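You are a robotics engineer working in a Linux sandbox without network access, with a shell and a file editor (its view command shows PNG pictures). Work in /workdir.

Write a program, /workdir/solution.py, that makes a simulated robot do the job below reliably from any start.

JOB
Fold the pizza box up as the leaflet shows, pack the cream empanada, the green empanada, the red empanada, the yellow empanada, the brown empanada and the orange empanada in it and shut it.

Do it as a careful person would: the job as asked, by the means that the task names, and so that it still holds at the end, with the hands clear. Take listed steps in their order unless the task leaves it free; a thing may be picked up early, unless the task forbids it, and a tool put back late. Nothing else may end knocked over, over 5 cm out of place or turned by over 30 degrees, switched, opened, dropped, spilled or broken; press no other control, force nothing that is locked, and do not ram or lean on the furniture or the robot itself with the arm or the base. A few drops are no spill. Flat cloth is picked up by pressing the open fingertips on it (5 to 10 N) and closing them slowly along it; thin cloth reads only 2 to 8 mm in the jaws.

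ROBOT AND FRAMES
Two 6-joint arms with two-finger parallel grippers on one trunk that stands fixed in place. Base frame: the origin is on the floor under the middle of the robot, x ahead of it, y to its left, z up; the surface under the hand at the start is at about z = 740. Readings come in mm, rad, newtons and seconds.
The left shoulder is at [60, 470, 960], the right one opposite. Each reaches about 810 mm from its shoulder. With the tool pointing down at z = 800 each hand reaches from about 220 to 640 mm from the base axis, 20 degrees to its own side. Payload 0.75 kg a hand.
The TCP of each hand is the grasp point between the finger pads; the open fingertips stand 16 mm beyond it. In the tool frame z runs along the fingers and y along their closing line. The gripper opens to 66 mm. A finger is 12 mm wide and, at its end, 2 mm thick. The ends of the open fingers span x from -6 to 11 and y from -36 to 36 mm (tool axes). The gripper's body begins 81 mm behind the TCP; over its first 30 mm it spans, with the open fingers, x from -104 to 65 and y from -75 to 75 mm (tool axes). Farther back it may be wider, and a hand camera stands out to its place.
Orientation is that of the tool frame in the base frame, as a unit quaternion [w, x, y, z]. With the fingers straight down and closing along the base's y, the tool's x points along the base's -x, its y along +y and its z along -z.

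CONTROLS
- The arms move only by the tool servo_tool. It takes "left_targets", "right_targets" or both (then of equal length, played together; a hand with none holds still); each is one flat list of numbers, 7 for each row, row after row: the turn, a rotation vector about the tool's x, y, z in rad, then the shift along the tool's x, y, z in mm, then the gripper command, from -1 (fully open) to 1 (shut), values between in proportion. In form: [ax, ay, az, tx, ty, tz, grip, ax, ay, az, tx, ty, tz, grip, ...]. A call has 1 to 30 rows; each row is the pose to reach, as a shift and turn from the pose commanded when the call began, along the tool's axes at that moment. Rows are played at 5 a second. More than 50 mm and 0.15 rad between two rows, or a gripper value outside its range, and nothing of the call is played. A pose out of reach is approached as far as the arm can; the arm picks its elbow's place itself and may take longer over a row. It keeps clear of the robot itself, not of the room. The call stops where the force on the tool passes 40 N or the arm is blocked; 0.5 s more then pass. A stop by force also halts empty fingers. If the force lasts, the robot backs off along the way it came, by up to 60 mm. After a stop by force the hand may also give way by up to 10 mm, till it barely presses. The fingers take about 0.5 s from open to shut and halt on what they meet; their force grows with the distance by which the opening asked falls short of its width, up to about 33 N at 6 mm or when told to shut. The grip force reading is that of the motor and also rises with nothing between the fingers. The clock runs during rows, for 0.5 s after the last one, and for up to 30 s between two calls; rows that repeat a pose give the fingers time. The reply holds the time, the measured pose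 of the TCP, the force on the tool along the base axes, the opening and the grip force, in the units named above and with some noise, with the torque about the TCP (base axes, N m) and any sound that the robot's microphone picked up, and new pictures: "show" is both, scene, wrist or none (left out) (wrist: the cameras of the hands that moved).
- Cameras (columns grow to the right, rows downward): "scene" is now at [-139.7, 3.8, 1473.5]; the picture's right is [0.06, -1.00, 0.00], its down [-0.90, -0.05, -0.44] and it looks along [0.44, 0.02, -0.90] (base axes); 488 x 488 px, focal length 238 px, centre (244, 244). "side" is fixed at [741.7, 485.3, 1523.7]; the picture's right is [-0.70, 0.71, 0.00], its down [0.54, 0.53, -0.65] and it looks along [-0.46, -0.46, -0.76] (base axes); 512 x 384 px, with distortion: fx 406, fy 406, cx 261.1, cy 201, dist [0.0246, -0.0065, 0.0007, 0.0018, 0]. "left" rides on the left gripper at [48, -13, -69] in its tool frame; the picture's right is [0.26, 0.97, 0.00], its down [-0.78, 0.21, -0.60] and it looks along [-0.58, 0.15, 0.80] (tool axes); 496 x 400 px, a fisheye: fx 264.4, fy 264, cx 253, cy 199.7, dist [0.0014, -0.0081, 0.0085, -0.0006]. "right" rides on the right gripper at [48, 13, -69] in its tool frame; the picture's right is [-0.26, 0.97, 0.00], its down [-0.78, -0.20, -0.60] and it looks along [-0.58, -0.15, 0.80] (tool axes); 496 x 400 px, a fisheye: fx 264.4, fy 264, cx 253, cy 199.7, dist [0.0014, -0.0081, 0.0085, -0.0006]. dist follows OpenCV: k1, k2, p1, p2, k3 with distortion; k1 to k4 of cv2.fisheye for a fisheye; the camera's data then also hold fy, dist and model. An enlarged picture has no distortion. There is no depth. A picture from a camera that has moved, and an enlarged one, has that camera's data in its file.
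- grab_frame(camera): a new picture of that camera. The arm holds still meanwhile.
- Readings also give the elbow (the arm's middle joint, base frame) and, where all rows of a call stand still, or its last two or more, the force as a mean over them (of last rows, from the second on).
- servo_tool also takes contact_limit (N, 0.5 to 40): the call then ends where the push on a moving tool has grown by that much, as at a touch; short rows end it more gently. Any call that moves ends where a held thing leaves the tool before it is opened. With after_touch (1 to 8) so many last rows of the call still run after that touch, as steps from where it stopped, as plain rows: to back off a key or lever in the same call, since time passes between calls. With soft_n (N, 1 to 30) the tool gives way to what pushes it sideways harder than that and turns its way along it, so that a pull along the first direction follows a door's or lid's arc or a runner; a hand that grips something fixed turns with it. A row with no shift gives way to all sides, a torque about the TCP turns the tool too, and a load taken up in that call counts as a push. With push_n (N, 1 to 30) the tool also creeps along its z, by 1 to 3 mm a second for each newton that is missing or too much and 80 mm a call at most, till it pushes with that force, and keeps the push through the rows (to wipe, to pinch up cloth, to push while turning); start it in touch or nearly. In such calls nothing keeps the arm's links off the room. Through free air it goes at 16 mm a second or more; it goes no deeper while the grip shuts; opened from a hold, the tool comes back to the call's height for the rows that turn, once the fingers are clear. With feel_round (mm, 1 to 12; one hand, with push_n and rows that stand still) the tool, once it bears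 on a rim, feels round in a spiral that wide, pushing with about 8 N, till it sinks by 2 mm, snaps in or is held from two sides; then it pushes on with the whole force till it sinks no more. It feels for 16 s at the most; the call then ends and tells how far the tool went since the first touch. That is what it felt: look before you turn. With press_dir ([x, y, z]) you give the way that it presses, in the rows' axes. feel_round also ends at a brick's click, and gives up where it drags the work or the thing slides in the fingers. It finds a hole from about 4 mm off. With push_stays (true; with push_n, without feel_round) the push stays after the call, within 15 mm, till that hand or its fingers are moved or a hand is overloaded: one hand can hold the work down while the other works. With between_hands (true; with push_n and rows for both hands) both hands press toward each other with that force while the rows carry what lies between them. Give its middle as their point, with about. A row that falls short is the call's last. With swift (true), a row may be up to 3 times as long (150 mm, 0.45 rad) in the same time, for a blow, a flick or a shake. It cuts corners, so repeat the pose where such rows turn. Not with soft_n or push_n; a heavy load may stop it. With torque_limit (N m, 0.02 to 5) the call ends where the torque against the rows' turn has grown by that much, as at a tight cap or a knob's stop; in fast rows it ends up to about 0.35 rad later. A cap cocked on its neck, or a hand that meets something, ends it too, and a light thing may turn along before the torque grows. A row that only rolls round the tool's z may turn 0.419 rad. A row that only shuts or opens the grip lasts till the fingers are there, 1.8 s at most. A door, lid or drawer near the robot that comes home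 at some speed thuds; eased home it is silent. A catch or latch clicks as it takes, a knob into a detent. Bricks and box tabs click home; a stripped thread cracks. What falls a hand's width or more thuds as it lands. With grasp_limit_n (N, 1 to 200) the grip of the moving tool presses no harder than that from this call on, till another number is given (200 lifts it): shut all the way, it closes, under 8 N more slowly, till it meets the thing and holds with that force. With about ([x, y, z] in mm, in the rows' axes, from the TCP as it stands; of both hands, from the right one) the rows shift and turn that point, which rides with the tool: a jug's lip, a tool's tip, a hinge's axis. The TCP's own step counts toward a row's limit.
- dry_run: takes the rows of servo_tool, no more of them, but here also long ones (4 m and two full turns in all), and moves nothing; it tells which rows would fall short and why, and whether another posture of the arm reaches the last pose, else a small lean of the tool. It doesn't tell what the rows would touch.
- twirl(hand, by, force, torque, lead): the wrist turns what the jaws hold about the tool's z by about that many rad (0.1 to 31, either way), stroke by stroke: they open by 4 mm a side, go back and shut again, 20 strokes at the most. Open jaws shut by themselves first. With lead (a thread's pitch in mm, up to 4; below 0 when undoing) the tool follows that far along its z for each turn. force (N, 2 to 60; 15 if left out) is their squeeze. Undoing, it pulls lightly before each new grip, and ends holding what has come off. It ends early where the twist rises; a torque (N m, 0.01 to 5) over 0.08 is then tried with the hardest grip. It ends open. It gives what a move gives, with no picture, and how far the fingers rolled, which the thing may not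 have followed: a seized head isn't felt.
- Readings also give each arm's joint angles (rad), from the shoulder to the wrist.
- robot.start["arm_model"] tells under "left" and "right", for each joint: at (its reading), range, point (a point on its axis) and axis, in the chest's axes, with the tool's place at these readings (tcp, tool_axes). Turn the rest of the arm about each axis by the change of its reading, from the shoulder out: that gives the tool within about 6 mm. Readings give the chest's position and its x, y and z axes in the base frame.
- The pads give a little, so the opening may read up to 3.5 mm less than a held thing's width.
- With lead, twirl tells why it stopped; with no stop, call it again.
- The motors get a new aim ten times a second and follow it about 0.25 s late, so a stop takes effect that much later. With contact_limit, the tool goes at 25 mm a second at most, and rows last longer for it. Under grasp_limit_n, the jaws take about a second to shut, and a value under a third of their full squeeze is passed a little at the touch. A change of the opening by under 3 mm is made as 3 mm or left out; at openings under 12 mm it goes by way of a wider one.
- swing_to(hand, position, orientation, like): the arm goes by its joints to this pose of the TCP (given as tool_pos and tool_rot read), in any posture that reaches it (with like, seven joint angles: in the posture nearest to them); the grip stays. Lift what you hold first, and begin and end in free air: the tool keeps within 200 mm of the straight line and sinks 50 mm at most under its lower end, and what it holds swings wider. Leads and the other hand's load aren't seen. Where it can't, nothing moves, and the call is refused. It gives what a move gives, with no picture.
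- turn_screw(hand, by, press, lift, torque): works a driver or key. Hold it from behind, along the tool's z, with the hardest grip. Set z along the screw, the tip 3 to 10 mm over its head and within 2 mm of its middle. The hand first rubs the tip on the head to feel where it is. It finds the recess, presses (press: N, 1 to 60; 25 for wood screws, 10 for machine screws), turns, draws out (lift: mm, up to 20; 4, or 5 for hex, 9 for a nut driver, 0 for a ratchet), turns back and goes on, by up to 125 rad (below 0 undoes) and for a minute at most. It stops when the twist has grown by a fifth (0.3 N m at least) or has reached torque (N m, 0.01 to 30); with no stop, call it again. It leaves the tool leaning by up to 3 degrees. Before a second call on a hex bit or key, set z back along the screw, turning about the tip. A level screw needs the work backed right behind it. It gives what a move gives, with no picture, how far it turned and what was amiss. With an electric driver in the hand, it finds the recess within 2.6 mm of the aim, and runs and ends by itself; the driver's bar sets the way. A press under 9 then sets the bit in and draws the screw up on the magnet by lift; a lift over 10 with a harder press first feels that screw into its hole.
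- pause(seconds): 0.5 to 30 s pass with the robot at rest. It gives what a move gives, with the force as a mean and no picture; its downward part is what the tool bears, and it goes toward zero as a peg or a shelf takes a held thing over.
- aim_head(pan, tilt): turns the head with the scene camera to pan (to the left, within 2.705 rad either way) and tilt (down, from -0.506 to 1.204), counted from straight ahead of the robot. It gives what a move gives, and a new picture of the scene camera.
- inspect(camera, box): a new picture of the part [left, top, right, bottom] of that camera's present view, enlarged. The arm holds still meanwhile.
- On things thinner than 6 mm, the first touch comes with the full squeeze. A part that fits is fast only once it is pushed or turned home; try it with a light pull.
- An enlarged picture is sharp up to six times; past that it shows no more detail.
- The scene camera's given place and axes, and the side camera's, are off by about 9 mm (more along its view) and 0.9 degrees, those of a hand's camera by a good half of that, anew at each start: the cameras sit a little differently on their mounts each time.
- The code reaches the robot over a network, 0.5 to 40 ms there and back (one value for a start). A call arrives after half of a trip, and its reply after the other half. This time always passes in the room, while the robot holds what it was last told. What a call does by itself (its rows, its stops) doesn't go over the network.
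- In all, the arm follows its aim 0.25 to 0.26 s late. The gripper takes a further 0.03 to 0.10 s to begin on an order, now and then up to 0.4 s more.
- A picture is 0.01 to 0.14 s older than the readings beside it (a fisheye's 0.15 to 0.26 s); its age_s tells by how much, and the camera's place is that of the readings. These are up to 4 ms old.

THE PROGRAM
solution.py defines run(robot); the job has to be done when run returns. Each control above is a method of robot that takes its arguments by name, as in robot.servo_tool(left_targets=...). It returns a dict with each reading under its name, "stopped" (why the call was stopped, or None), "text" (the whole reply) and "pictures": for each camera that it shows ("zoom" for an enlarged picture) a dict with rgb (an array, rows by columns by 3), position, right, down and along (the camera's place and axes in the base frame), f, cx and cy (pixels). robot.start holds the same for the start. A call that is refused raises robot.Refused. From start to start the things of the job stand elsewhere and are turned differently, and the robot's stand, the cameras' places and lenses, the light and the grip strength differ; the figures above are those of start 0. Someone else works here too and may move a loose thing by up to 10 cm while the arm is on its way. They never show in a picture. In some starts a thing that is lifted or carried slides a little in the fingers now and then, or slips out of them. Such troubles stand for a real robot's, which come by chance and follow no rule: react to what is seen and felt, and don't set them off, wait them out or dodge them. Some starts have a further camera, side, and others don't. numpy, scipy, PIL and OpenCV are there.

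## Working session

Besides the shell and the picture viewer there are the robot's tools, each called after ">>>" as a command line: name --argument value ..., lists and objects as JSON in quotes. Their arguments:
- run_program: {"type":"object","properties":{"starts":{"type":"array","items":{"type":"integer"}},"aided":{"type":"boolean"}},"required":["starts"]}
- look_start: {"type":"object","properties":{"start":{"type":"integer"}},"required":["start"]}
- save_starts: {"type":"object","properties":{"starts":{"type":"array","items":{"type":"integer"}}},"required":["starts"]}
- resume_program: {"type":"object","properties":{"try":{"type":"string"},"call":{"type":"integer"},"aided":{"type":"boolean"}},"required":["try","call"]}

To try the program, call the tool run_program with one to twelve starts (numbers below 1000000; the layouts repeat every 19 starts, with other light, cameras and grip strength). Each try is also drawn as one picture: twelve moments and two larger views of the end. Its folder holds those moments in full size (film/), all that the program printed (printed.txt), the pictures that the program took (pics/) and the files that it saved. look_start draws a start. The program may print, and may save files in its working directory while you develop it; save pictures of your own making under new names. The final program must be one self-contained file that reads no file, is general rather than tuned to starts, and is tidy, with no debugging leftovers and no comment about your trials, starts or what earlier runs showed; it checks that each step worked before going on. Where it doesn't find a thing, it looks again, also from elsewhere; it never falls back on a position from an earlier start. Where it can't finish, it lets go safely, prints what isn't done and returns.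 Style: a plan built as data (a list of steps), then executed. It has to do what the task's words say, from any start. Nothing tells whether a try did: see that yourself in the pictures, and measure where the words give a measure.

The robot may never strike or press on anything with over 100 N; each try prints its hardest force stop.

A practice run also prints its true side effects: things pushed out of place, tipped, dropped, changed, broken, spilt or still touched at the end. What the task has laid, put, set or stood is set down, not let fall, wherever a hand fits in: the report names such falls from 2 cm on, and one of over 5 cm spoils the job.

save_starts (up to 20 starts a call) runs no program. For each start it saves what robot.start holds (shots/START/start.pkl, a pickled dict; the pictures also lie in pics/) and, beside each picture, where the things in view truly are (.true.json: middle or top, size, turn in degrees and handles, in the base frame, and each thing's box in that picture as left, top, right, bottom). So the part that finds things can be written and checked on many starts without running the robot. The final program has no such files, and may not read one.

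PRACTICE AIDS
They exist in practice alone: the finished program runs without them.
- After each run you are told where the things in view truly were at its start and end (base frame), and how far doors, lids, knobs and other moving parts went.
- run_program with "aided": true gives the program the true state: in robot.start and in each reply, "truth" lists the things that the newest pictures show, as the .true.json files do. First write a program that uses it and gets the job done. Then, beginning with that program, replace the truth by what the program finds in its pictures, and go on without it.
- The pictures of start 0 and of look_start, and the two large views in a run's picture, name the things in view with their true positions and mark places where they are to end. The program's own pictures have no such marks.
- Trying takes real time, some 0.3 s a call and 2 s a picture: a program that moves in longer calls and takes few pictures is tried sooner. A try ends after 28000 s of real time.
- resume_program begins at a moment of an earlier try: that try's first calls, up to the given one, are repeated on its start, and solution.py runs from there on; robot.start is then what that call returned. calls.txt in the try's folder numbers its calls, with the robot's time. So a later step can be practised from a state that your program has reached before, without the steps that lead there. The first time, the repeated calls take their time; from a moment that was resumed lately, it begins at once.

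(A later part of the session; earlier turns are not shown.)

```bash
cd /workdir && wc src/*.py && cat src/g_plan.py && cat dev/hooks.py && cat dev/x1.py dev/mk.sh dev/ed.py
```

```text
  324  1928 15563 src/a_arm.py
  274  2142 15976 src/b_see.py
  254  1751 13639 src/c_box.py
  298  1904 15004 src/d_fold.py
  368  2124 17452 src/e_lock.py
  124   890  6857 src/f_pack.py
   79   524  4092 src/g_plan.py
 1721 11263 88583 total


# ---------------------------------------------------------------- the plan

Step = collections.namedtuple('Step', 'name need act arguments', defaults=[()])

AT_FRONT = [(-45, 135), (-10, 115)]
AT_LID = [(-60, -370), (70, -370)]


def side_steps(side, end, beyond, nearest):
    """The long crease is too stiff to start from flat, so the side is first lifted by a raised ear."""
    ear, corner, edge = (vec(*FLAPS[f'{side} {part}'][2]) for part in (f'{end} ear', 'corner', 'side'))
    out = np.sign(edge) * (1, 0)
    need = Need([corner + beyond * out, edge + beyond * out], clear=[(-out[0] * u, v) for u, v in ((135, 160), (147, -200), (147, -340))],
                firm=[corner + 9 * out, edge + 9 * out, ear * (1, 1.07)], nearest=nearest)
    return [Step(f'lift the {side} {end} ear', need, fold, (f'{side} {end} ear', 12)),
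            Step(f'start the {side} side', need, fold, (f'{side} corner', 9)),
            Step(f'raise the {side} side', need, fold, (f'{side} side', 82, 165))]


def wing_steps(side, e, wrist):
    flat = Need([(e * 180, v) for v in (-315, -275)], clear=[(-e * 128, v) for v in (100, -100, -350)], firm=[(e * 100, -295)],
                nearest=350 + 110 * e)
    return [Step(f'bend the {side} wing up', Need([(e * 160, -310), wrist]), bend, (f'{side} wing', 28, 112)),
            Step(f'fold the {side} wing in', flat, fold, (f'{side} wing', 87, 180))]


PLAN = [
    Step('find the blank', None, survey),
    Step('draw the blank clear of the sheet', None, free_blank),
    *side_steps('far', 'back', 9, 440),
    *side_steps('near', 'front', 19, 240),
    Step('turn the near front ear in', Need([(-148, 65)]), turn_in, (Ear, 'near front ear', 62)),
    Step('turn the near back ear in', Need([(-148, -65)]), turn_in, (Ear, 'near back ear', 56)),
    Step('turn the far back ear in', Need([(148, -65)]), turn_in, (Ear, 'far back ear', 56)),
    Step('turn the far front ear in', Need([(148, 65)]), turn_in, (Ear, 'far front ear', 62)),
    Step('crease the inner wall', Need([(-20, 218), (20, 218)]), fold, ('inner', 52, 135)),
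    Step('raise the front wall', Need([(70, 10), (-70, 10)], [(-20, 195), (20, 195), (0, 150)]), raise_front),
    Step('roll the front wall over', Need([(130, 70), (-70, 0)], AT_FRONT, firm=[(-72, 105), (-72, 0)]), roll_over),
    Step('tuck the far back ear in', Need([(135, -86), (-50, -86)]), turn_in, (Tuck, 'far back ear', 84)),
    Step('tuck the near back ear in', Need([(-110, -86), (70, -86)]), turn_in, (Tuck, 'near back ear', 84)),
    Step('bend the back wall up', Need([(-60, -140), (70, -140)], AT_FRONT + [(-10, 10)]), tip_tray),
    *wing_steps('far', 1, (215, -465)),
    *wing_steps('near', -1, (-190, -400)),
    Step('fold the flap in', Need([*AT_LID, (0, -490)]), bend, ('flap', 46, 118)),
    Step('raise the back wall', Need([*AT_LID, (0, -490), (0, 0)]), raise_back),
    Step('slide the box to the sheet', Need([(-90, -60), (-90, 60), (70, -60), *AT_LID], AT_FRONT + [(0, -44)], stretch=.25), Box.search),
    *(Step(f'pack the {colour} empanada', None, pack, (colour,)) for colour in COLOURS),
    Step('shut the lid', None, shut),
]
TRIES = 4


def run(robot):
    rig = Rig(robot)
    box = Box(rig)
    for number, step in enumerate(PLAN):
        for attempt in range(TRIES):
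            try:
                begin(box, step, attempt)  # DEV
                if attempt and box.table:
                    box.search()
                if step.need:
                    arrange(box, [later.need for later in PLAN[number:] if later.need])
                step.act(box, *step.arguments)
                break
            except (Stuck, robot.Refused) as trouble:
                reason = trouble
                log('TROUBLE', trouble)  # DEV
                for arm in rig.arms[::-1]:
                    arm.withdraw()
        else:
            print(f'Stopped, because {reason}. Not done: ' + '; '.join(step.name for step in PLAN[number:]) + '.')
            break
    for arm in rig.arms:
        with contextlib.suppress(Stuck, robot.Refused):
            arm.park()
    finish(box)  # DEV

# ---- development hooks
import pickle, os, time, sys, traceback
np.set_printoptions(precision=1, suppress=True, linewidth=220)
TRUE = {'far side': 'left side', 'near side': 'right side', 'far wing': 'left lid wing', 'near wing': 'right lid wing', 'flap': 'lid flap', 'front': 'front wall', 'top': 'wall top', 'inner': 'inner wall', 'back': 'back wall', 'lid': 'lid',
        'far front ear': 'left front ear', 'near front ear': 'right front ear', 'far back ear': 'left back ear', 'near back ear': 'right back ear'}
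LOG, T0, TRACE, FALLBACK, LIMIT, RIG, BOX, TROUBLES = open('log.txt', 'w'), time.time(), (), False, 5000, None, None, []
_print = print
def log(*a):
    if a[0] == 'TROUBLE': TROUBLES.append('%s:%s' % (STEP, str(a[1])[:40]))
    _print(RIG and RIG.n, *a, file=LOG, flush=True)
def print(*a): log(*a); _print(str(a[0])[:90])
class Enough(BaseException): pass
def short(k): return ''.join(w[0] for w in k.split()) if ' ' in k else k
_init, _call = Rig.__init__, Rig.call
def _note(s, r):
    s.n += 1
    if s.n:
        for l in r['text'].split('\n'):
            if not l.startswith(('time:', 'left_', 'right_', 'chest', 'head pan', 'right joints allow', 'left joints allow', 'stops so far', 'a new picture')) and 'right_tool_pos' in r and l.strip(): log('   !', l[:150])
    for t in r.get('truth') or []: s.truth[t['name']] = dict(t, n=s.n)
    if r.get('truth'): s.things = r['truth']
    for k, p in (r.get('pictures') or {}).items(): p['file'] = '%03d_%s' % (s.n, k); s.n and _print(p['file'], file=open('pics.txt', 'a'))
    return r
def _rig_init(s, robot):
    global RIG
    if 'arm_model' not in robot.start: robot.start['arm_model'] = pickle.load(open('/workdir/shots/0/start.pkl', 'rb'))['arm_model']
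    RIG = s; s.n = -1; s.truth = {}; s.things = []; _note(s, robot.start); _init(s, robot)
Rig.__init__ = _rig_init
def _timed_call(s, tool, **k):
    if time.time() - T0 > LIMIT: raise Enough('time')
    try: return _note(s, _call(s, tool, **k))
    except s.robot.Refused as e: s.n += 1; log('   ! refused', tool, str(e)[:200]); raise
Rig.call = _timed_call
def truesite():
    b = RIG.truth['pizza box']; return Site(vec(*b['centre'][:2], 743), rz(b['yaw'] - 180))
def trueangle(name, age=3):
    t = RIG.truth.get('pizza box ' + TRUE[name])
    if t and t['n'] >= RIG.n - age: return t['now']
    t = RIG.truth.get('pizza box lid')
    if name == 'back' and t and t['n'] >= RIG.n - age:
        c = truesite().local(vec(*t['centre'])) - FRONT
        return min(np.arange(-4, 100, 1.), key=lambda b: norm(on_panel({'back': b, 'lid': t['now']}, 'lid', -256.5, -1.5) - c[1:]))
def brief(keys=TRUE, age=3):
    b = RIG.truth.get('pizza box')
    if b is None: return ''
    out = '[%d %d %d t%d%s]' % (*b['centre'][:2], b['yaw'] % 360 - 180, b['tilt'], '' if b['n'] >= RIG.n - age else "'")
    for k in keys:
        a, t = trueangle(k, age), RIG.truth.get('pizza box ' + TRUE[k])
        if a is not None and abs(a) > 2: out += ' %s=%.0f' % (short(k), a)
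        elif a is None and t and abs(t['now']) > 2: out += " %s=%.0f'" % (short(k), t['now'])
    return out
def nearest(p):
    es = [t for t in RIG.things if t['name'] == 'empanada']
    if not es: return ''
    t = min(es, key=lambda t: norm(vec(*t['centre']) - p)); return 'true-%s yaw %.0f tilt %.0f' % (vec(*t['centre']) - p, t['yaw'] % 360, t['tilt'])
def _rec(k): return (k.view.camera['file'], k.view.p, k.view.R, k.c, k.B, k.angles)
_fit, _measure, _track, _look, _go, _arrange = Box.fit, Box.measure, Box.track, Box.look, Arm.go, arrange
RECS = open('recs.pkl', 'wb')
def fit(s, view, c, B, pivot, spread, count=1200):
    k = s.lastfit = _fit(s, view, c, B, pivot, spread, count)
    pickle.dump(('fit', RIG.n, _rec(k), (c, B, pivot, spread, count), dict(s.angles), dict(s.doubts), RIG.truth.get('pizza box'), {n: trueangle(n) for n in TRUE if n != 'back'}), RECS); return k
def measure(s, *ks, **o):
    d = dict(s.doubts); _measure(s, *ks, **o); T = {n: trueangle(n) for n in d}
    if d:
        pickle.dump(('measure', RIG.n, [_rec(k) for k in ks], d, T, dict(s.angles)), RECS); RECS.flush()
        log('   measure', *['%s %.0f/%s' % (short(n), s.angles[n], '?' if T[n] is None else '%.0f%s' % (T[n], ' BAD' * int(abs(T[n] - s.angles[n]) > 7 and n not in ('top', 'inner')))) for n in d])
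    for n in d:
        if FALLBACK and T[n] is not None and abs(T[n] - s.angles[n]) > 7 and n not in ('top', 'inner'): s.angles[n] = T[n]
def track(s, *a, **k):
    r = _track(s, *a, **k); e = ''
    if RIG.truth.get('pizza box', {}).get('n') == RIG.n: e = '%s %.1f' % ((s.site.origin - truesite().origin)[:2], bearing((truesite().axes.T @ s.site.axes)[:, 0]))
    log('   track %.2f' % s.lastfit.match(), 'WEAK' * (not r), np.round(s.site.origin[:2]), '%.0f' % bearing(s.site.axes[:, 0]), 'err', e); return r
def look(s, arm, *a, **k):
    r = _look(s, arm, *a, **k); log('   look', arm.name, '%.2f' % s.lastfit.match(), 'WEAK' * (not r), arm.error[:3], np.degrees(arm.error[3:])); return r
def go(s, *a, **k):
    r = _go(s, *a, **k); f = sys._getframe(1); name = f.f_code.co_name
    if any(t in STEP for t in TRACE) and ARRANGED and name not in ('travel', 'touch'):
        RIG.call('inspect', camera='scene', box=TRACEBOX); site = BOX.site_for(s).sub(FRONT)
        keys = [k for k in TRUE if k in STEP or k == STEP.split()[2] + ' side'] if 'ear in' in STEP else ('front', 'top', 'inner', 'far front ear', 'near front ear', 'far side', 'near side') if 'front wall' in STEP else ('top', 'back', 'lid', 'flap', 'far wing', 'near wing')
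        log('      >', name, s.name[0], np.round(site.local(s.now().tip(getattr(f.f_locals.get('self'), 'inner', 1 if s.name == 'left' or 'front wall' not in STEP else -1)))), 'w%.0f g%.0f F%s' % (s.now().w, s.grip(), np.round(s.force())) + ' q%.1f' % s.joints()[4] * int(s.joints()[4] < .3), brief(keys, 0), 'STOP' * bool(r))
    return r
def arrange(box, needs):
    global ARRANGED
    ARRANGED = False; _arrange(box, needs); ARRANGED = True; _box(box)
    here = vec(*box.site.origin[:2], bearing(box.site.axes[:, 0]))[None]; _dump(box); log('arranged', here[0], 'strain %.1f crowd %.1f' % (strain(box, here, needs[0])[0], crowding(box, here)[0]))
def _box(box):
    global TRACEBOX
    u = View(box.head.picture, box.head.shift, box.head.Q).pixels(box.site.world((0, 70, 30) if 'front wall' in STEP else (0, -60, 60))); h = 42 if 'front wall' in STEP else 70; TRACEBOX = [int(v) for v in (*u - h, *u + h)]
Box.fit, Box.measure, Box.track, Box.look, Arm.go = fit, measure, track, look, go
def _plain(v):
    if isinstance(v, (Pose, Site, Table)): return ('#', type(v).__name__, {k: _plain(x) for k, x in vars(v).items()})
    if isinstance(v, (list, tuple)): return type(v)(_plain(x) for x in v)
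    if isinstance(v, dict): return {k: _plain(x) for k, x in v.items()}
    return v
def _back(v):
    if isinstance(v, tuple) and len(v) == 3 and isinstance(v[0], str) and v[0] == '#':
        o = object.__new__(globals()[v[1]]); vars(o).update(_back(v[2])); return o
    if isinstance(v, (list, tuple)): return type(v)(_back(x) for x in v)
    if isinstance(v, dict): return {k: _back(x) for k, x in v.items()}
    return v
STEP, ARRANGED, RESUME, TRACEBOX = '', True, None, None
def begin(box, step, attempt):
    global STEP, BOX, ARRANGED
    STEP, BOX, ARRANGED = step.name, box, True; _box(box); _dump(box)
    log('STEP', step.name, attempt or '', 'sim %.0f real %.0f' % (RIG.last['time'], time.time() - T0), brief(age=9999))
def _dump(box):
    pickle.dump([_plain({k: v for k, v in vars(o).items() if k not in ('rig', 'head', 'lastfit', 'robot', 'arms', 'left', 'right', 'last')}) for o in (RIG, RIG.left, RIG.right, box, box.head)], open(f'state_{RIG.n}.pkl', 'wb'))
_box_init = Box.__init__
def _box_start(s, rig):
    if not RESUME: return _box_init(s, rig)
    s.rig, s.head = rig, object.__new__(Head); s.head.rig = rig
    for o, p in zip((rig, rig.left, rig.right, s, s.head), pickle.load(open('/workdir/runs/%s/state_%d.pkl' % RESUME, 'rb'))): vars(o).update(_back(p))
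Box.__init__ = _box_start
def finish(box):
    box.head.zoom(box.site.world((0, -30, 30)), 200); log('END sim %.0f real %.0f' % (RIG.last['time'], time.time() - T0), brief())
def only(*keys): PLAN[:] = [s for k in keys for s in PLAN if k in s.name]
def between(a, b=None):
    names = [s.name for s in PLAN]; i = lambda k: next(j for j, n in enumerate(names) if k in n); PLAN[:] = PLAN[i(a):b and i(b) + 1]
def setup(robot): pass
def once():
    act = PLAN[-1].act
    def just_once(box, *a):
        try: act(box, *a)
        except Stuck as e: log('TROUBLE', e); finish(box); raise Enough('once')
    PLAN[-1] = PLAN[-1]._replace(act=just_once); PLAN.append(Step('the end now', None, lambda box: None))
_run = run
def run(robot):
    setup(robot)
    try: _run(robot)
    except Enough as e: log('ENOUGH', e); _print('enough at', STEP)
    except Exception: log(traceback.format_exc()); _print('CRASH', traceback.format_exc()[-70:].strip())
    _print(len(TROUBLES), 'troubles')
RESUME=('132_start24',1235); FALLBACK=True; TRACE=('back wall','shut')
def setup(robot): between('pack the brown','shut'); once()
#!/bin/sh
cd /workdir; cat src/[a-y]_*.py dev/hooks.py "$@" > solution.py; python3 -m py_compile solution.py
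def sub(f,a,b,n=1):
    f='/workdir/'+f; s=open(f).read(); assert s.count(a)>=1,(f,a); open(f,'w').write(s.replace(a,b) if n==0 else s.replace(a,b,n))
def between(f,a,b,new):
    f='/workdir/'+f; s=open(f).read(); i=s.index(a); j=s.index(b,i) if b else len(s); open(f,'w').write(s[:i]+new+s[j:])
A,B,C,D,E,F,G,H='src/a_arm.py','src/b_see.py','src/c_box.py','src/d_fold.py','src/e_lock.py','src/f_pack.py','src/g_plan.py','dev/hooks.py'
```

```bash
cd /workdir && cat src/e_lock.py
```

```text
# ---------------------------------------------------------------- rolling the front wall over

FORK = 25


def on_panel(angles, name, v, z=-CARD):
    """Where a point of a panel's middle line gets to: how far out from the front crease and how high."""
    R, t = panel_frames(angles)[name]
    return (R @ vec(0, v, z) + t - FRONT)[1:]


class Helper:
    """The left hand at a place along the front wall. Its places are counted outward and upward from the wall's crease."""

    def __init__(self, box, along=-10):
        self.box, self.arm, self.along = box, box.rig.left, along
        self.site, choices = box.site_for(self.arm).sub(FRONT), []
        for self.lean in range(46, 60, 3):
            choices.append((min(self.arm.ease([self.pose(-14, z, 0) for z in (25, 70)])[0], .15) - self.lean / 400, self.lean))
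        _, self.lean = max(choices)
        self.site = box.sight(self.arm, (along, 160), rx(-self.lean) @ DOWN, high=140).sub(FRONT)

    def pose(self, out, z, w=0, push=0, press=0, tipped=0):
        Q, hinge, R = rx(tipped), BACK - FRONT, rx(-max(self.lean, 36 + tipped / 2)) @ DOWN
        return self.site.pose(hinge + Q @ (vec(self.along, out, z) - hinge), R, w, 1, Q @ vec(0, -push, -press))

    def tip(self):
        return self.site.local(self.arm.now().tip(1))

    def lift_wall(self):
        """Slides the lower fingertip up to the fold under the inner wall and carries that fold up."""
        def at_fold(angle, radius, push=0, lift=0):
            Q, R = rx(angle), rx(-min(self.lean, 42 + angle / 3)) @ DOWN
            return self.site.pose(Q @ (self.along, radius, -CARD), R, OPEN, 1, Q @ (0, -push, lift))
        self.arm.go(at_fold(0, 90).moved(Z * 110), at_fold(0, 115).moved(Z * 45), at_fold(0, 80).moved(Z * 9), free=True)
        if (self.arm.go(at_fold(0, 72), at_fold(0, 54, 12), step=5)
                or self.arm.go(*(at_fold(angle, 54, 14, lift) for angle, lift in ((3, 4), (10, 7), (20, 7), (32, 5))), step=4)):
            raise Stuck('the hands press too hard at the front wall')
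        self.arm.go(*(at_fold(angle, radius, push, 4) for angle, radius, push in ((45, 54, 10), (60, 53, 7), (78, 51, 5))), step=6)
        self.arm.go(at_fold(65, 62), at_fold(50, 70), at_fold(40, 110), step=10, free=True)

    def steer(self, out, *to):
        """Shifts the hand till the wall stands just short of upright; any farther, and it wedges in between the sides."""
        for _ in range(4):
            self.arm.go(self.pose(out, *to), step=3, rows=2, jaw_step=5)
            off = self.box.glance(vec(0, 50, 20), 180)['front'] - 87
            if -4 < off < 4.5:
                break
            out += np.clip(.7 * off, -7, 7)
        return out

    def hold(self):
        """The upper fingertip bears on the inner wall, which keeps the front wall up and the floor down."""
        w, gap = FORK / cosd(self.lean), FORK * sind(self.lean) / cosd(self.lean)
        self.arm.go(self.pose(85, 70, OPEN), self.pose(72, 12, OPEN), free=True)
        self.arm.go(self.pose(42, 14, OPEN), self.pose(25, 34, OPEN, 2.5), self.pose(7, 40, OPEN, 5), step=5)
        out = self.steer(5, 40, OPEN, 5)
        self.arm.go(self.pose(out, 66 - gap, w, 4), jaw_step=5)
        for z, push, press in ((56, 3, 6), (48, 2, 10), (44, 1, 14), (42, 1, 18)):
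            if self.box.angles['inner'] < 96:
                out = self.steer(out, z - gap, w, push, press)

    def over_ridge(self):
        self.arm.go(self.pose(6, 20, 56), self.pose(30, 40, 56), self.pose(30, 75, 30), self.pose(-15, 62), free=True)
        self.arm.go(self.pose(-15, 46, 0, 1, 6), step=5)

    def press_ridge(self, force):
        return self.arm.bear(self.pose(-15, min(self.tip()[2], 52), 0, force / 8, force), 37)

    def back_up(self):
        self.arm.go(self.pose(40, 90), self.pose(30, 30), self.pose(3, 30), free=True)

    def leave(self):
        now = self.arm.now()
        self.arm.go(*(Pose(now.p + self.site.axes @ by, now.R, now.w) for by in ((0, 0, 3), (0, 4, 9), (0, 50, 35), (-20, 110, 120))), free=True)


class Anchor:
    """The right hand's fingertips hold the blank down, the hand leaning away from the front wall."""

    def __init__(self, box, at):
        self.arm, self.at = box.rig.right, at
        self.site = box.sight(self.arm, at, DOWN)

    def pose(self, z, press=0):
        return self.site.pose((*self.at, z), rx(27) @ DOWN, 6, -1, (0, 0, -press))

    def press(self, force=28):
        self.arm.go(self.pose(80), self.pose(20), free=True)
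        self.arm.bear(self.arm.touch(self.pose(8, force)))

    def lift(self):
        self.arm.go(self.pose(0), self.pose(12), step=3)
        self.arm.go(self.pose(100), free=True)


class Roll:
    """The right hand rolls the front wall over the ears and squeezes it till its tabs click into the floor."""

    def __init__(self, box):
        self.rig, self.arm = box.rig, box.rig.right
        self.site = box.sight(self.arm, (60, -20), DOWN, high=130).sub(FRONT)

    def pose(self, out, z, w, press=0, pull=0, lean=0, jaw=None):
        return self.site.pose((64, out, z), rx(lean) @ ry(8) @ DOWN, w, -1, (0, pull, -press), jaw=jaw)

    def tip(self):
        return self.site.local(self.arm.now().tip(-1))

    def straddle(self, angles):
        """Comes down with one finger behind the front wall, while the other turns the inner wall down."""
        out, z = on_panel(angles, 'inner', 197)
        self.arm.go(self.pose(out, 90, 50), self.pose(out, z + 8, 50), step=15, free=True)
        self.arm.go(self.pose(out, z, 48, 8), step=4)
        for press in (10, 12, 15, 18, 22, 26, 26):
            z = min(self.tip()[2], 58) - 5
            if z > 19:
                out = -np.sqrt(39 ** 2 - (54 - z) ** 2)
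                self.arm.go(self.pose(out, z, 6 - out + max(z - 40, 0), press, press / 8), rows=3)
        if self.tip()[2] > 36:
            raise Stuck('the inner wall does not go down')

    def pinch(self):
        """Holds the two walls together low down and lightly, since a hard squeeze would keep the ridge from flattening."""
        self.arm.go(*(self.pose(3 - max(jaw, 10), 15, max(jaw, 10), 7, jaw=jaw) for jaw in (21, 16, 12, 7)), rows=3)
        self.rig.call('pause', seconds=1.5)
        if not 7.5 < self.arm.now().w < 18:
            raise Stuck('the fingers have missed the front wall')

    def squeeze(self, jaw, lean=0):
        """With a lean the pinch is rolled inward, which draws the inner wall down."""
        _, out, z = self.site.local(self.arm.now().tip())
        w = max(jaw, 10)
        self.arm.go(*(self.pose(out - w / 2, z - by / 3, w, 5, lean=by, jaw=jaw) for by in (0, lean, 0)), rows=4)

    def ease(self, w):
        _, out, z = self.site.local(self.arm.now().tip())
        self.arm.go(self.pose(out - w / 2 - 1, z, w), rows=4)

    def let_go(self):
        self.ease(16)
        self.ease(34)
        self.arm.go(self.pose(self.tip()[1], 70, 34), self.pose(-70, 130, OPEN), free=True)


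def raise_front(box):
    if box.angles['front'] < 17:
        anchor = Anchor(box, (0, 10))
        anchor.press()
        helper = Helper(box, 0)
        box.doubts.update({'front': (0, 70), 'inner': (50, 90), 'far front ear': (50, 100), 'near front ear': (50, 100)})
        helper.lift_wall()
        helper.leave()
        anchor.lift()
        box.sight(box.rig.right, (0, 60), DOWN)
    if box.angles['front'] < 17:
        raise Stuck('the front wall does not stay up')


def roll_over(box):
    rig = box.rig
    if box.angles['front'] < 80:
        rig.clicks, anchor = 0, Anchor(box, (-50, 0))
        anchor.press(22)
        helper = Helper(box, -55)
        box.angles.update({'front': 86, 'top': 4, 'far front ear': 90, 'near front ear': 90})
        box.doubts = {'front': (20, 104), 'inner': (55, 135)}
        helper.hold()
        anchor.lift()
    else:
        helper = Helper(box, -55)
    roll = Roll(box)
    box.doubts.update(front=(0, 96), top=(0, 90), inner=(50, 120))
    if box.angles['front'] < 76:
        raise Stuck('the front wall has fallen back')
    roll.straddle(box.angles)
    roll.pinch()
    helper.over_ridge()
    for force, jaw, lean in ((33, 13, 0), (35, 0, 12), (35, 13, 0), (36, 7, -6), (36, 15, 0)):
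        if rig.clicks < 2:
            helper.press_ridge(force)
        if rig.clicks < 2:
            roll.squeeze(jaw, lean)
    roll.let_go()
    helper.leave()
    box.angles.update({name: 90 for name in PANELS if name in ('top', 'inner') or 'front' in name or 'side' in name})
    box.doubts = {'front': (40, 92)}
    box.sight(rig.right, (0, 0), DOWN)
    if box.angles['front'] < 80 or not rig.clicks:
        box.doubts.update({'far side': (70, 90), 'near side': (70, 90), 'front': (0, 92), 'top': (0, 90), 'inner': (50, 120)})
        raise Stuck('the front wall has not locked')
    rig.left.park()


# ---------------------------------------------------------------- the back wall and the lid

def tip_tray(box):
    """Starts the back crease: the right hand holds the back wall down, the left swings the tray up and back."""
    anchor, helper, start = Anchor(box, (-10, -140)), Helper(box), max(box.angles['back'], 0)
    anchor.press()
    box.doubts.update(back=(0, 40))
    helper.arm.go(helper.pose(60, 70, 40, tipped=start), helper.pose(25, 30, 40, tipped=start), free=True)
    helper.arm.go(helper.pose(2, 30, 40, 8, tipped=start), step=5)
    tipped = [helper.pose(0, 30, 40, 9, tipped=angle) for angle in np.arange(start, 67 + start, 6)]
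    while len(tipped) > 6 and helper.arm.ease(tipped)[0] < .08:
        tipped.pop()
    helper.arm.go(*tipped[1:], *tipped[-1:] * 8, *tipped[:4:-1], helper.pose(0, 30, 40, 3, tipped=24), step=10)
    anchor.lift()
    helper.arm.go(*(helper.pose(0, 30, 40, tipped=angle) for angle in (16, 8, 0)), helper.pose(40, 35, 40), step=6, free=True)
    helper.leave()
    box.sight(box.rig.right, (0, -200), DOWN)
    if box.angles['back'] < 8:
        raise Stuck('the back crease has not given')


class Pinch:
    """The right hand takes a wing or the flap of the raised lid by its faces."""

    def __init__(self, box, name):
        self.box, self.arm, self.name, side = box, box.rig.right, name, np.sign(PANELS[name][1][0])
        self.edge, self.depth = (vec(137 * side, -310, -CARD / 2), -24 * side * X) if side else (vec(0, -398, -CARD / 2), 26 * Y)
        self.site, choices = box.site_for(self.arm), []
        for skew, flip in itertools.product((30, 22, 38), (0, 180 * side)):
            self.attitude = rz(skew * side) @ rx(90) @ DOWN @ rz(flip)
            poses = [self.pose(0, 60, 55), *(self.pose(angle, CARD) for angle in range(40, 121, 20))]
            ease, posture = self.arm.ease(poses)
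            blocked = not all(pose.clears_platform() for pose in poses)
            choices.append((min(ease, .25) - abs(skew - 30) / 200 + .1 * poses[3].R[2, 0] - .3 * blocked, self.attitude, posture))
        ease, self.attitude, self.posture = max(choices, key=first)
        self.ease = ease  # DEV
        if ease < -.4:
            raise Stuck(f'the {name} is out of reach')

    def sight(self):
        self.box.doubt('back', 6, 6)
        upright = self.pose(80, OPEN)
        R = turn(np.cross(upright.R[:, 2], -Z), np.degrees(np.arccos(-upright.R[2, 2])) / 2) @ upright.R
        self.site = self.box.sight(self.arm, (self.edge[0], -340), R, self.posture, 200)
        return self.box.angles[self.name]

    def pose(self, angle, w, off=0, back=None, press=0):
        """Over a low flap the hand is kept steeper than the card, so that it clears the table."""
        angles = {**self.box.angles, 'back': back or self.box.angles['back']}
        (R, t), (Q, _) = (panel_frames({**angles, self.name: fold})[self.name] for fold in (angle, max(angle, 38)))
        at = R @ self.edge + t + Q @ (self.depth - off * self.attitude[:, 2] + Z * max(38 - angle, 0) / 3)
        return self.site.pose(at, Q @ self.attitude, w, force=-press * Z, jaw=0 if w == CARD else w)

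    def take(self):
        angle = self.box.angles[self.name]
        w = 60 if angle < 30 else 38
        self.arm.go(self.pose(angle, w, 55).moved(Z * 50), self.pose(angle, w, 55), free=True)
        self.arm.go(self.pose(angle, w), step=14, free=True)
        self.arm.go(*[self.pose(max(angle, 38), CARD)] * 2, rows=4)
        if self.arm.now().w < .8:
            raise Stuck(f'the fingers have missed the {self.name}')

    def let_go(self, angle, back=None):
        self.arm.go(self.pose(angle, 26, 0, back), self.pose(angle, 26, 70, back), rows=3, free=True)

    def bend(self, end):
        self.take()
        self.log = 'w%.1f g%.0f' % (self.arm.now().w, self.arm.grip())  # DEV
        self.arm.go(*(self.pose(angle, CARD) for angle in np.linspace(max(self.box.angles[self.name], 38), end, 9)))
        self.log += ' to %.0f w%.1f g%.0f F%s' % (end, self.arm.now().w, self.arm.grip(), np.round(self.arm.force()))  # DEV
        self.arm.go(*(self.pose(angle, CARD) for angle in np.linspace(end, end / 2, 5)), turn_step=8)
        self.let_go(end / 2)

    def swing_lid(self):
        """Swings the lid up about the back crease and lays it down again."""
        angle = max(self.box.angles[self.name], 38)
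        self.take()
        backs = (*np.linspace(self.box.angles['back'], 92, 10), *[92] * 8, *np.linspace(80, 30, 5))
        self.arm.go(*(self.pose(min(angle, 124 - back), CARD, 0, back, max(back - 50, 0) / 8) for back in backs), step=14)
        self.let_go(angle, 30)


def bend(box, name, wanted, end):
    pinch = Pinch(box, name)
    angle = pinch.sight()
    for more in (0, 10, 20):
        if angle > wanted:
            return
        box.doubts[name] = (0, 90)
        pinch.bend(end + more)
        angle = pinch.sight()
        log(name, pinch.log, '=> %.0f' % angle, brief())  # DEV
    if angle <= wanted:
        raise Stuck(f'the {name} does not stay bent')


class Lid:
    """The right hand at the lid."""

    # back wall, lid, how far along the lid the fingertip bears, the hand's lean, the opening
    RISE = ((30, 0, 175, 62), (55, 0, 165, 62), (78, 10, 145, 58), (88, 26, 118, 50, 15), (90, 45, 85, 35, 45))
    LOWER = ((90, 45, 50, 28, OPEN), (90, 60, 44, 30, OPEN), (90, 63, 48, 34, 58))

    def __init__(self, box, at, lean):
        self.box, self.arm = box, box.rig.right
        self.site = box.sight(self.arm, at, rx(lean) @ DOWN, high=max(170, box.rig.overhead - TABLE - 40))

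    def pose(self, back, lid, along, lean, w=0, off=0):
        out, z = on_panel({'back': back, 'lid': lid}, 'lid', -155 - along, -CARD - off)
        return self.site.pose(FRONT + (0, out, max(z, 6)), rx(lean) @ DOWN, w, 1)

    def get_under(self):
        low = min(self.box.angles['back'] + self.box.angles['lid'] - 4, 16)
        beside = self.pose(low, 0, 290, 55, off=30)
        self.arm.go(Pose((*beside.p[:2], self.arm.goal.p[2]), beside.R, 0), beside, self.pose(low, 0, 178, 60, off=34),
                    turn_step=7, free=True)


def raise_back(box):
    pinch = Pinch(box, 'flap')
    pinch.sight()
    box.doubts.update(back=(0, 60))
    pinch.swing_lid()
    box.search()
    box.doubts = {}
    if box.angles['back'] < 15:
        raise Stuck('the back wall does not stay up')


def shut(box):
    """The right hand brings the lid down and holds it by its rear edge; the left one tucks the flap in and presses it home."""
    left, right = box.rig.arms
    helper, lid = Helper(box), Lid(box, (0, -60), 20)

    def gap():
        box.doubts = {'back': (76, 92), 'lid': (40, 100), 'flap': (36, 100)}
        angles = box.glance(vec(0, 0, 40), 200)
        return 180 - angles['back'] - angles['lid']

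    def at_flap(opening, flap, along=27):
        return on_panel({'back': back, 'lid': 180 - back - opening, 'flap': flap}, 'flap', -358 - along)
    helper.back_up()
    try:
        lid.get_under()
        right.go(*(lid.pose(*to) for to in lid.RISE), step=14)
        right.go(*(lid.pose(*to) for to in lid.LOWER), step=5)
        hold, opening = right.goal, gap()
        for _ in range(4):
            if not 17 < opening < 21.5:
                hold = hold.moved(-Z * np.clip(.75 * (opening - 19), -6, 8))
                right.go(hold, rows=3)
                opening = gap()
        back, flap, helper.site = box.angles['back'], box.angles['flap'], box.site_for(left).sub(FRONT)
        ahead = at_flap(opening, flap) + (25, 5)
        left.go(helper.pose(60, 35), helper.pose(60, ahead[1]), helper.pose(*ahead), free=True)
        left.go(*(helper.pose(*at_flap(*to)) for to in ((opening, flap), (opening, 80), (opening - 1, 112))), step=4)
        for lower, along in ((15, 27), (11, 24), (7, 14)):
            right.go(hold.moved(-Z * .8 * (opening - lower)), rows=2)
            left.go(helper.pose(*at_flap(lower, 112, along)), step=4)
        left.go(helper.pose(*helper.tip()[1:] + (25, 6)), step=3)
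        right.go(hold.moved(-Z * (opening + 1)), step=2)
        left.go(helper.pose(20, 110), helper.pose(-30, 100), free=True)
        left.go(helper.pose(-30, 51), helper.pose(-30, 51, press=10), step=5)
        left.go(helper.pose(-30, 60), step=3)
        right.go(*(hold.moved(lid.site.axes @ by) for by in ((0, -8, -10), (0, -20, 30))), step=3)
        right.go(hold.moved(lid.site.axes @ (0, -120, 130)), free=True)
        helper.leave()
        opening = gap()
    finally:
        box.doubts = {'back': (20, 92), 'lid': (0, 100), 'flap': (36, 100)}
    if opening > 3:
        raise Stuck('the lid does not stay shut')
```

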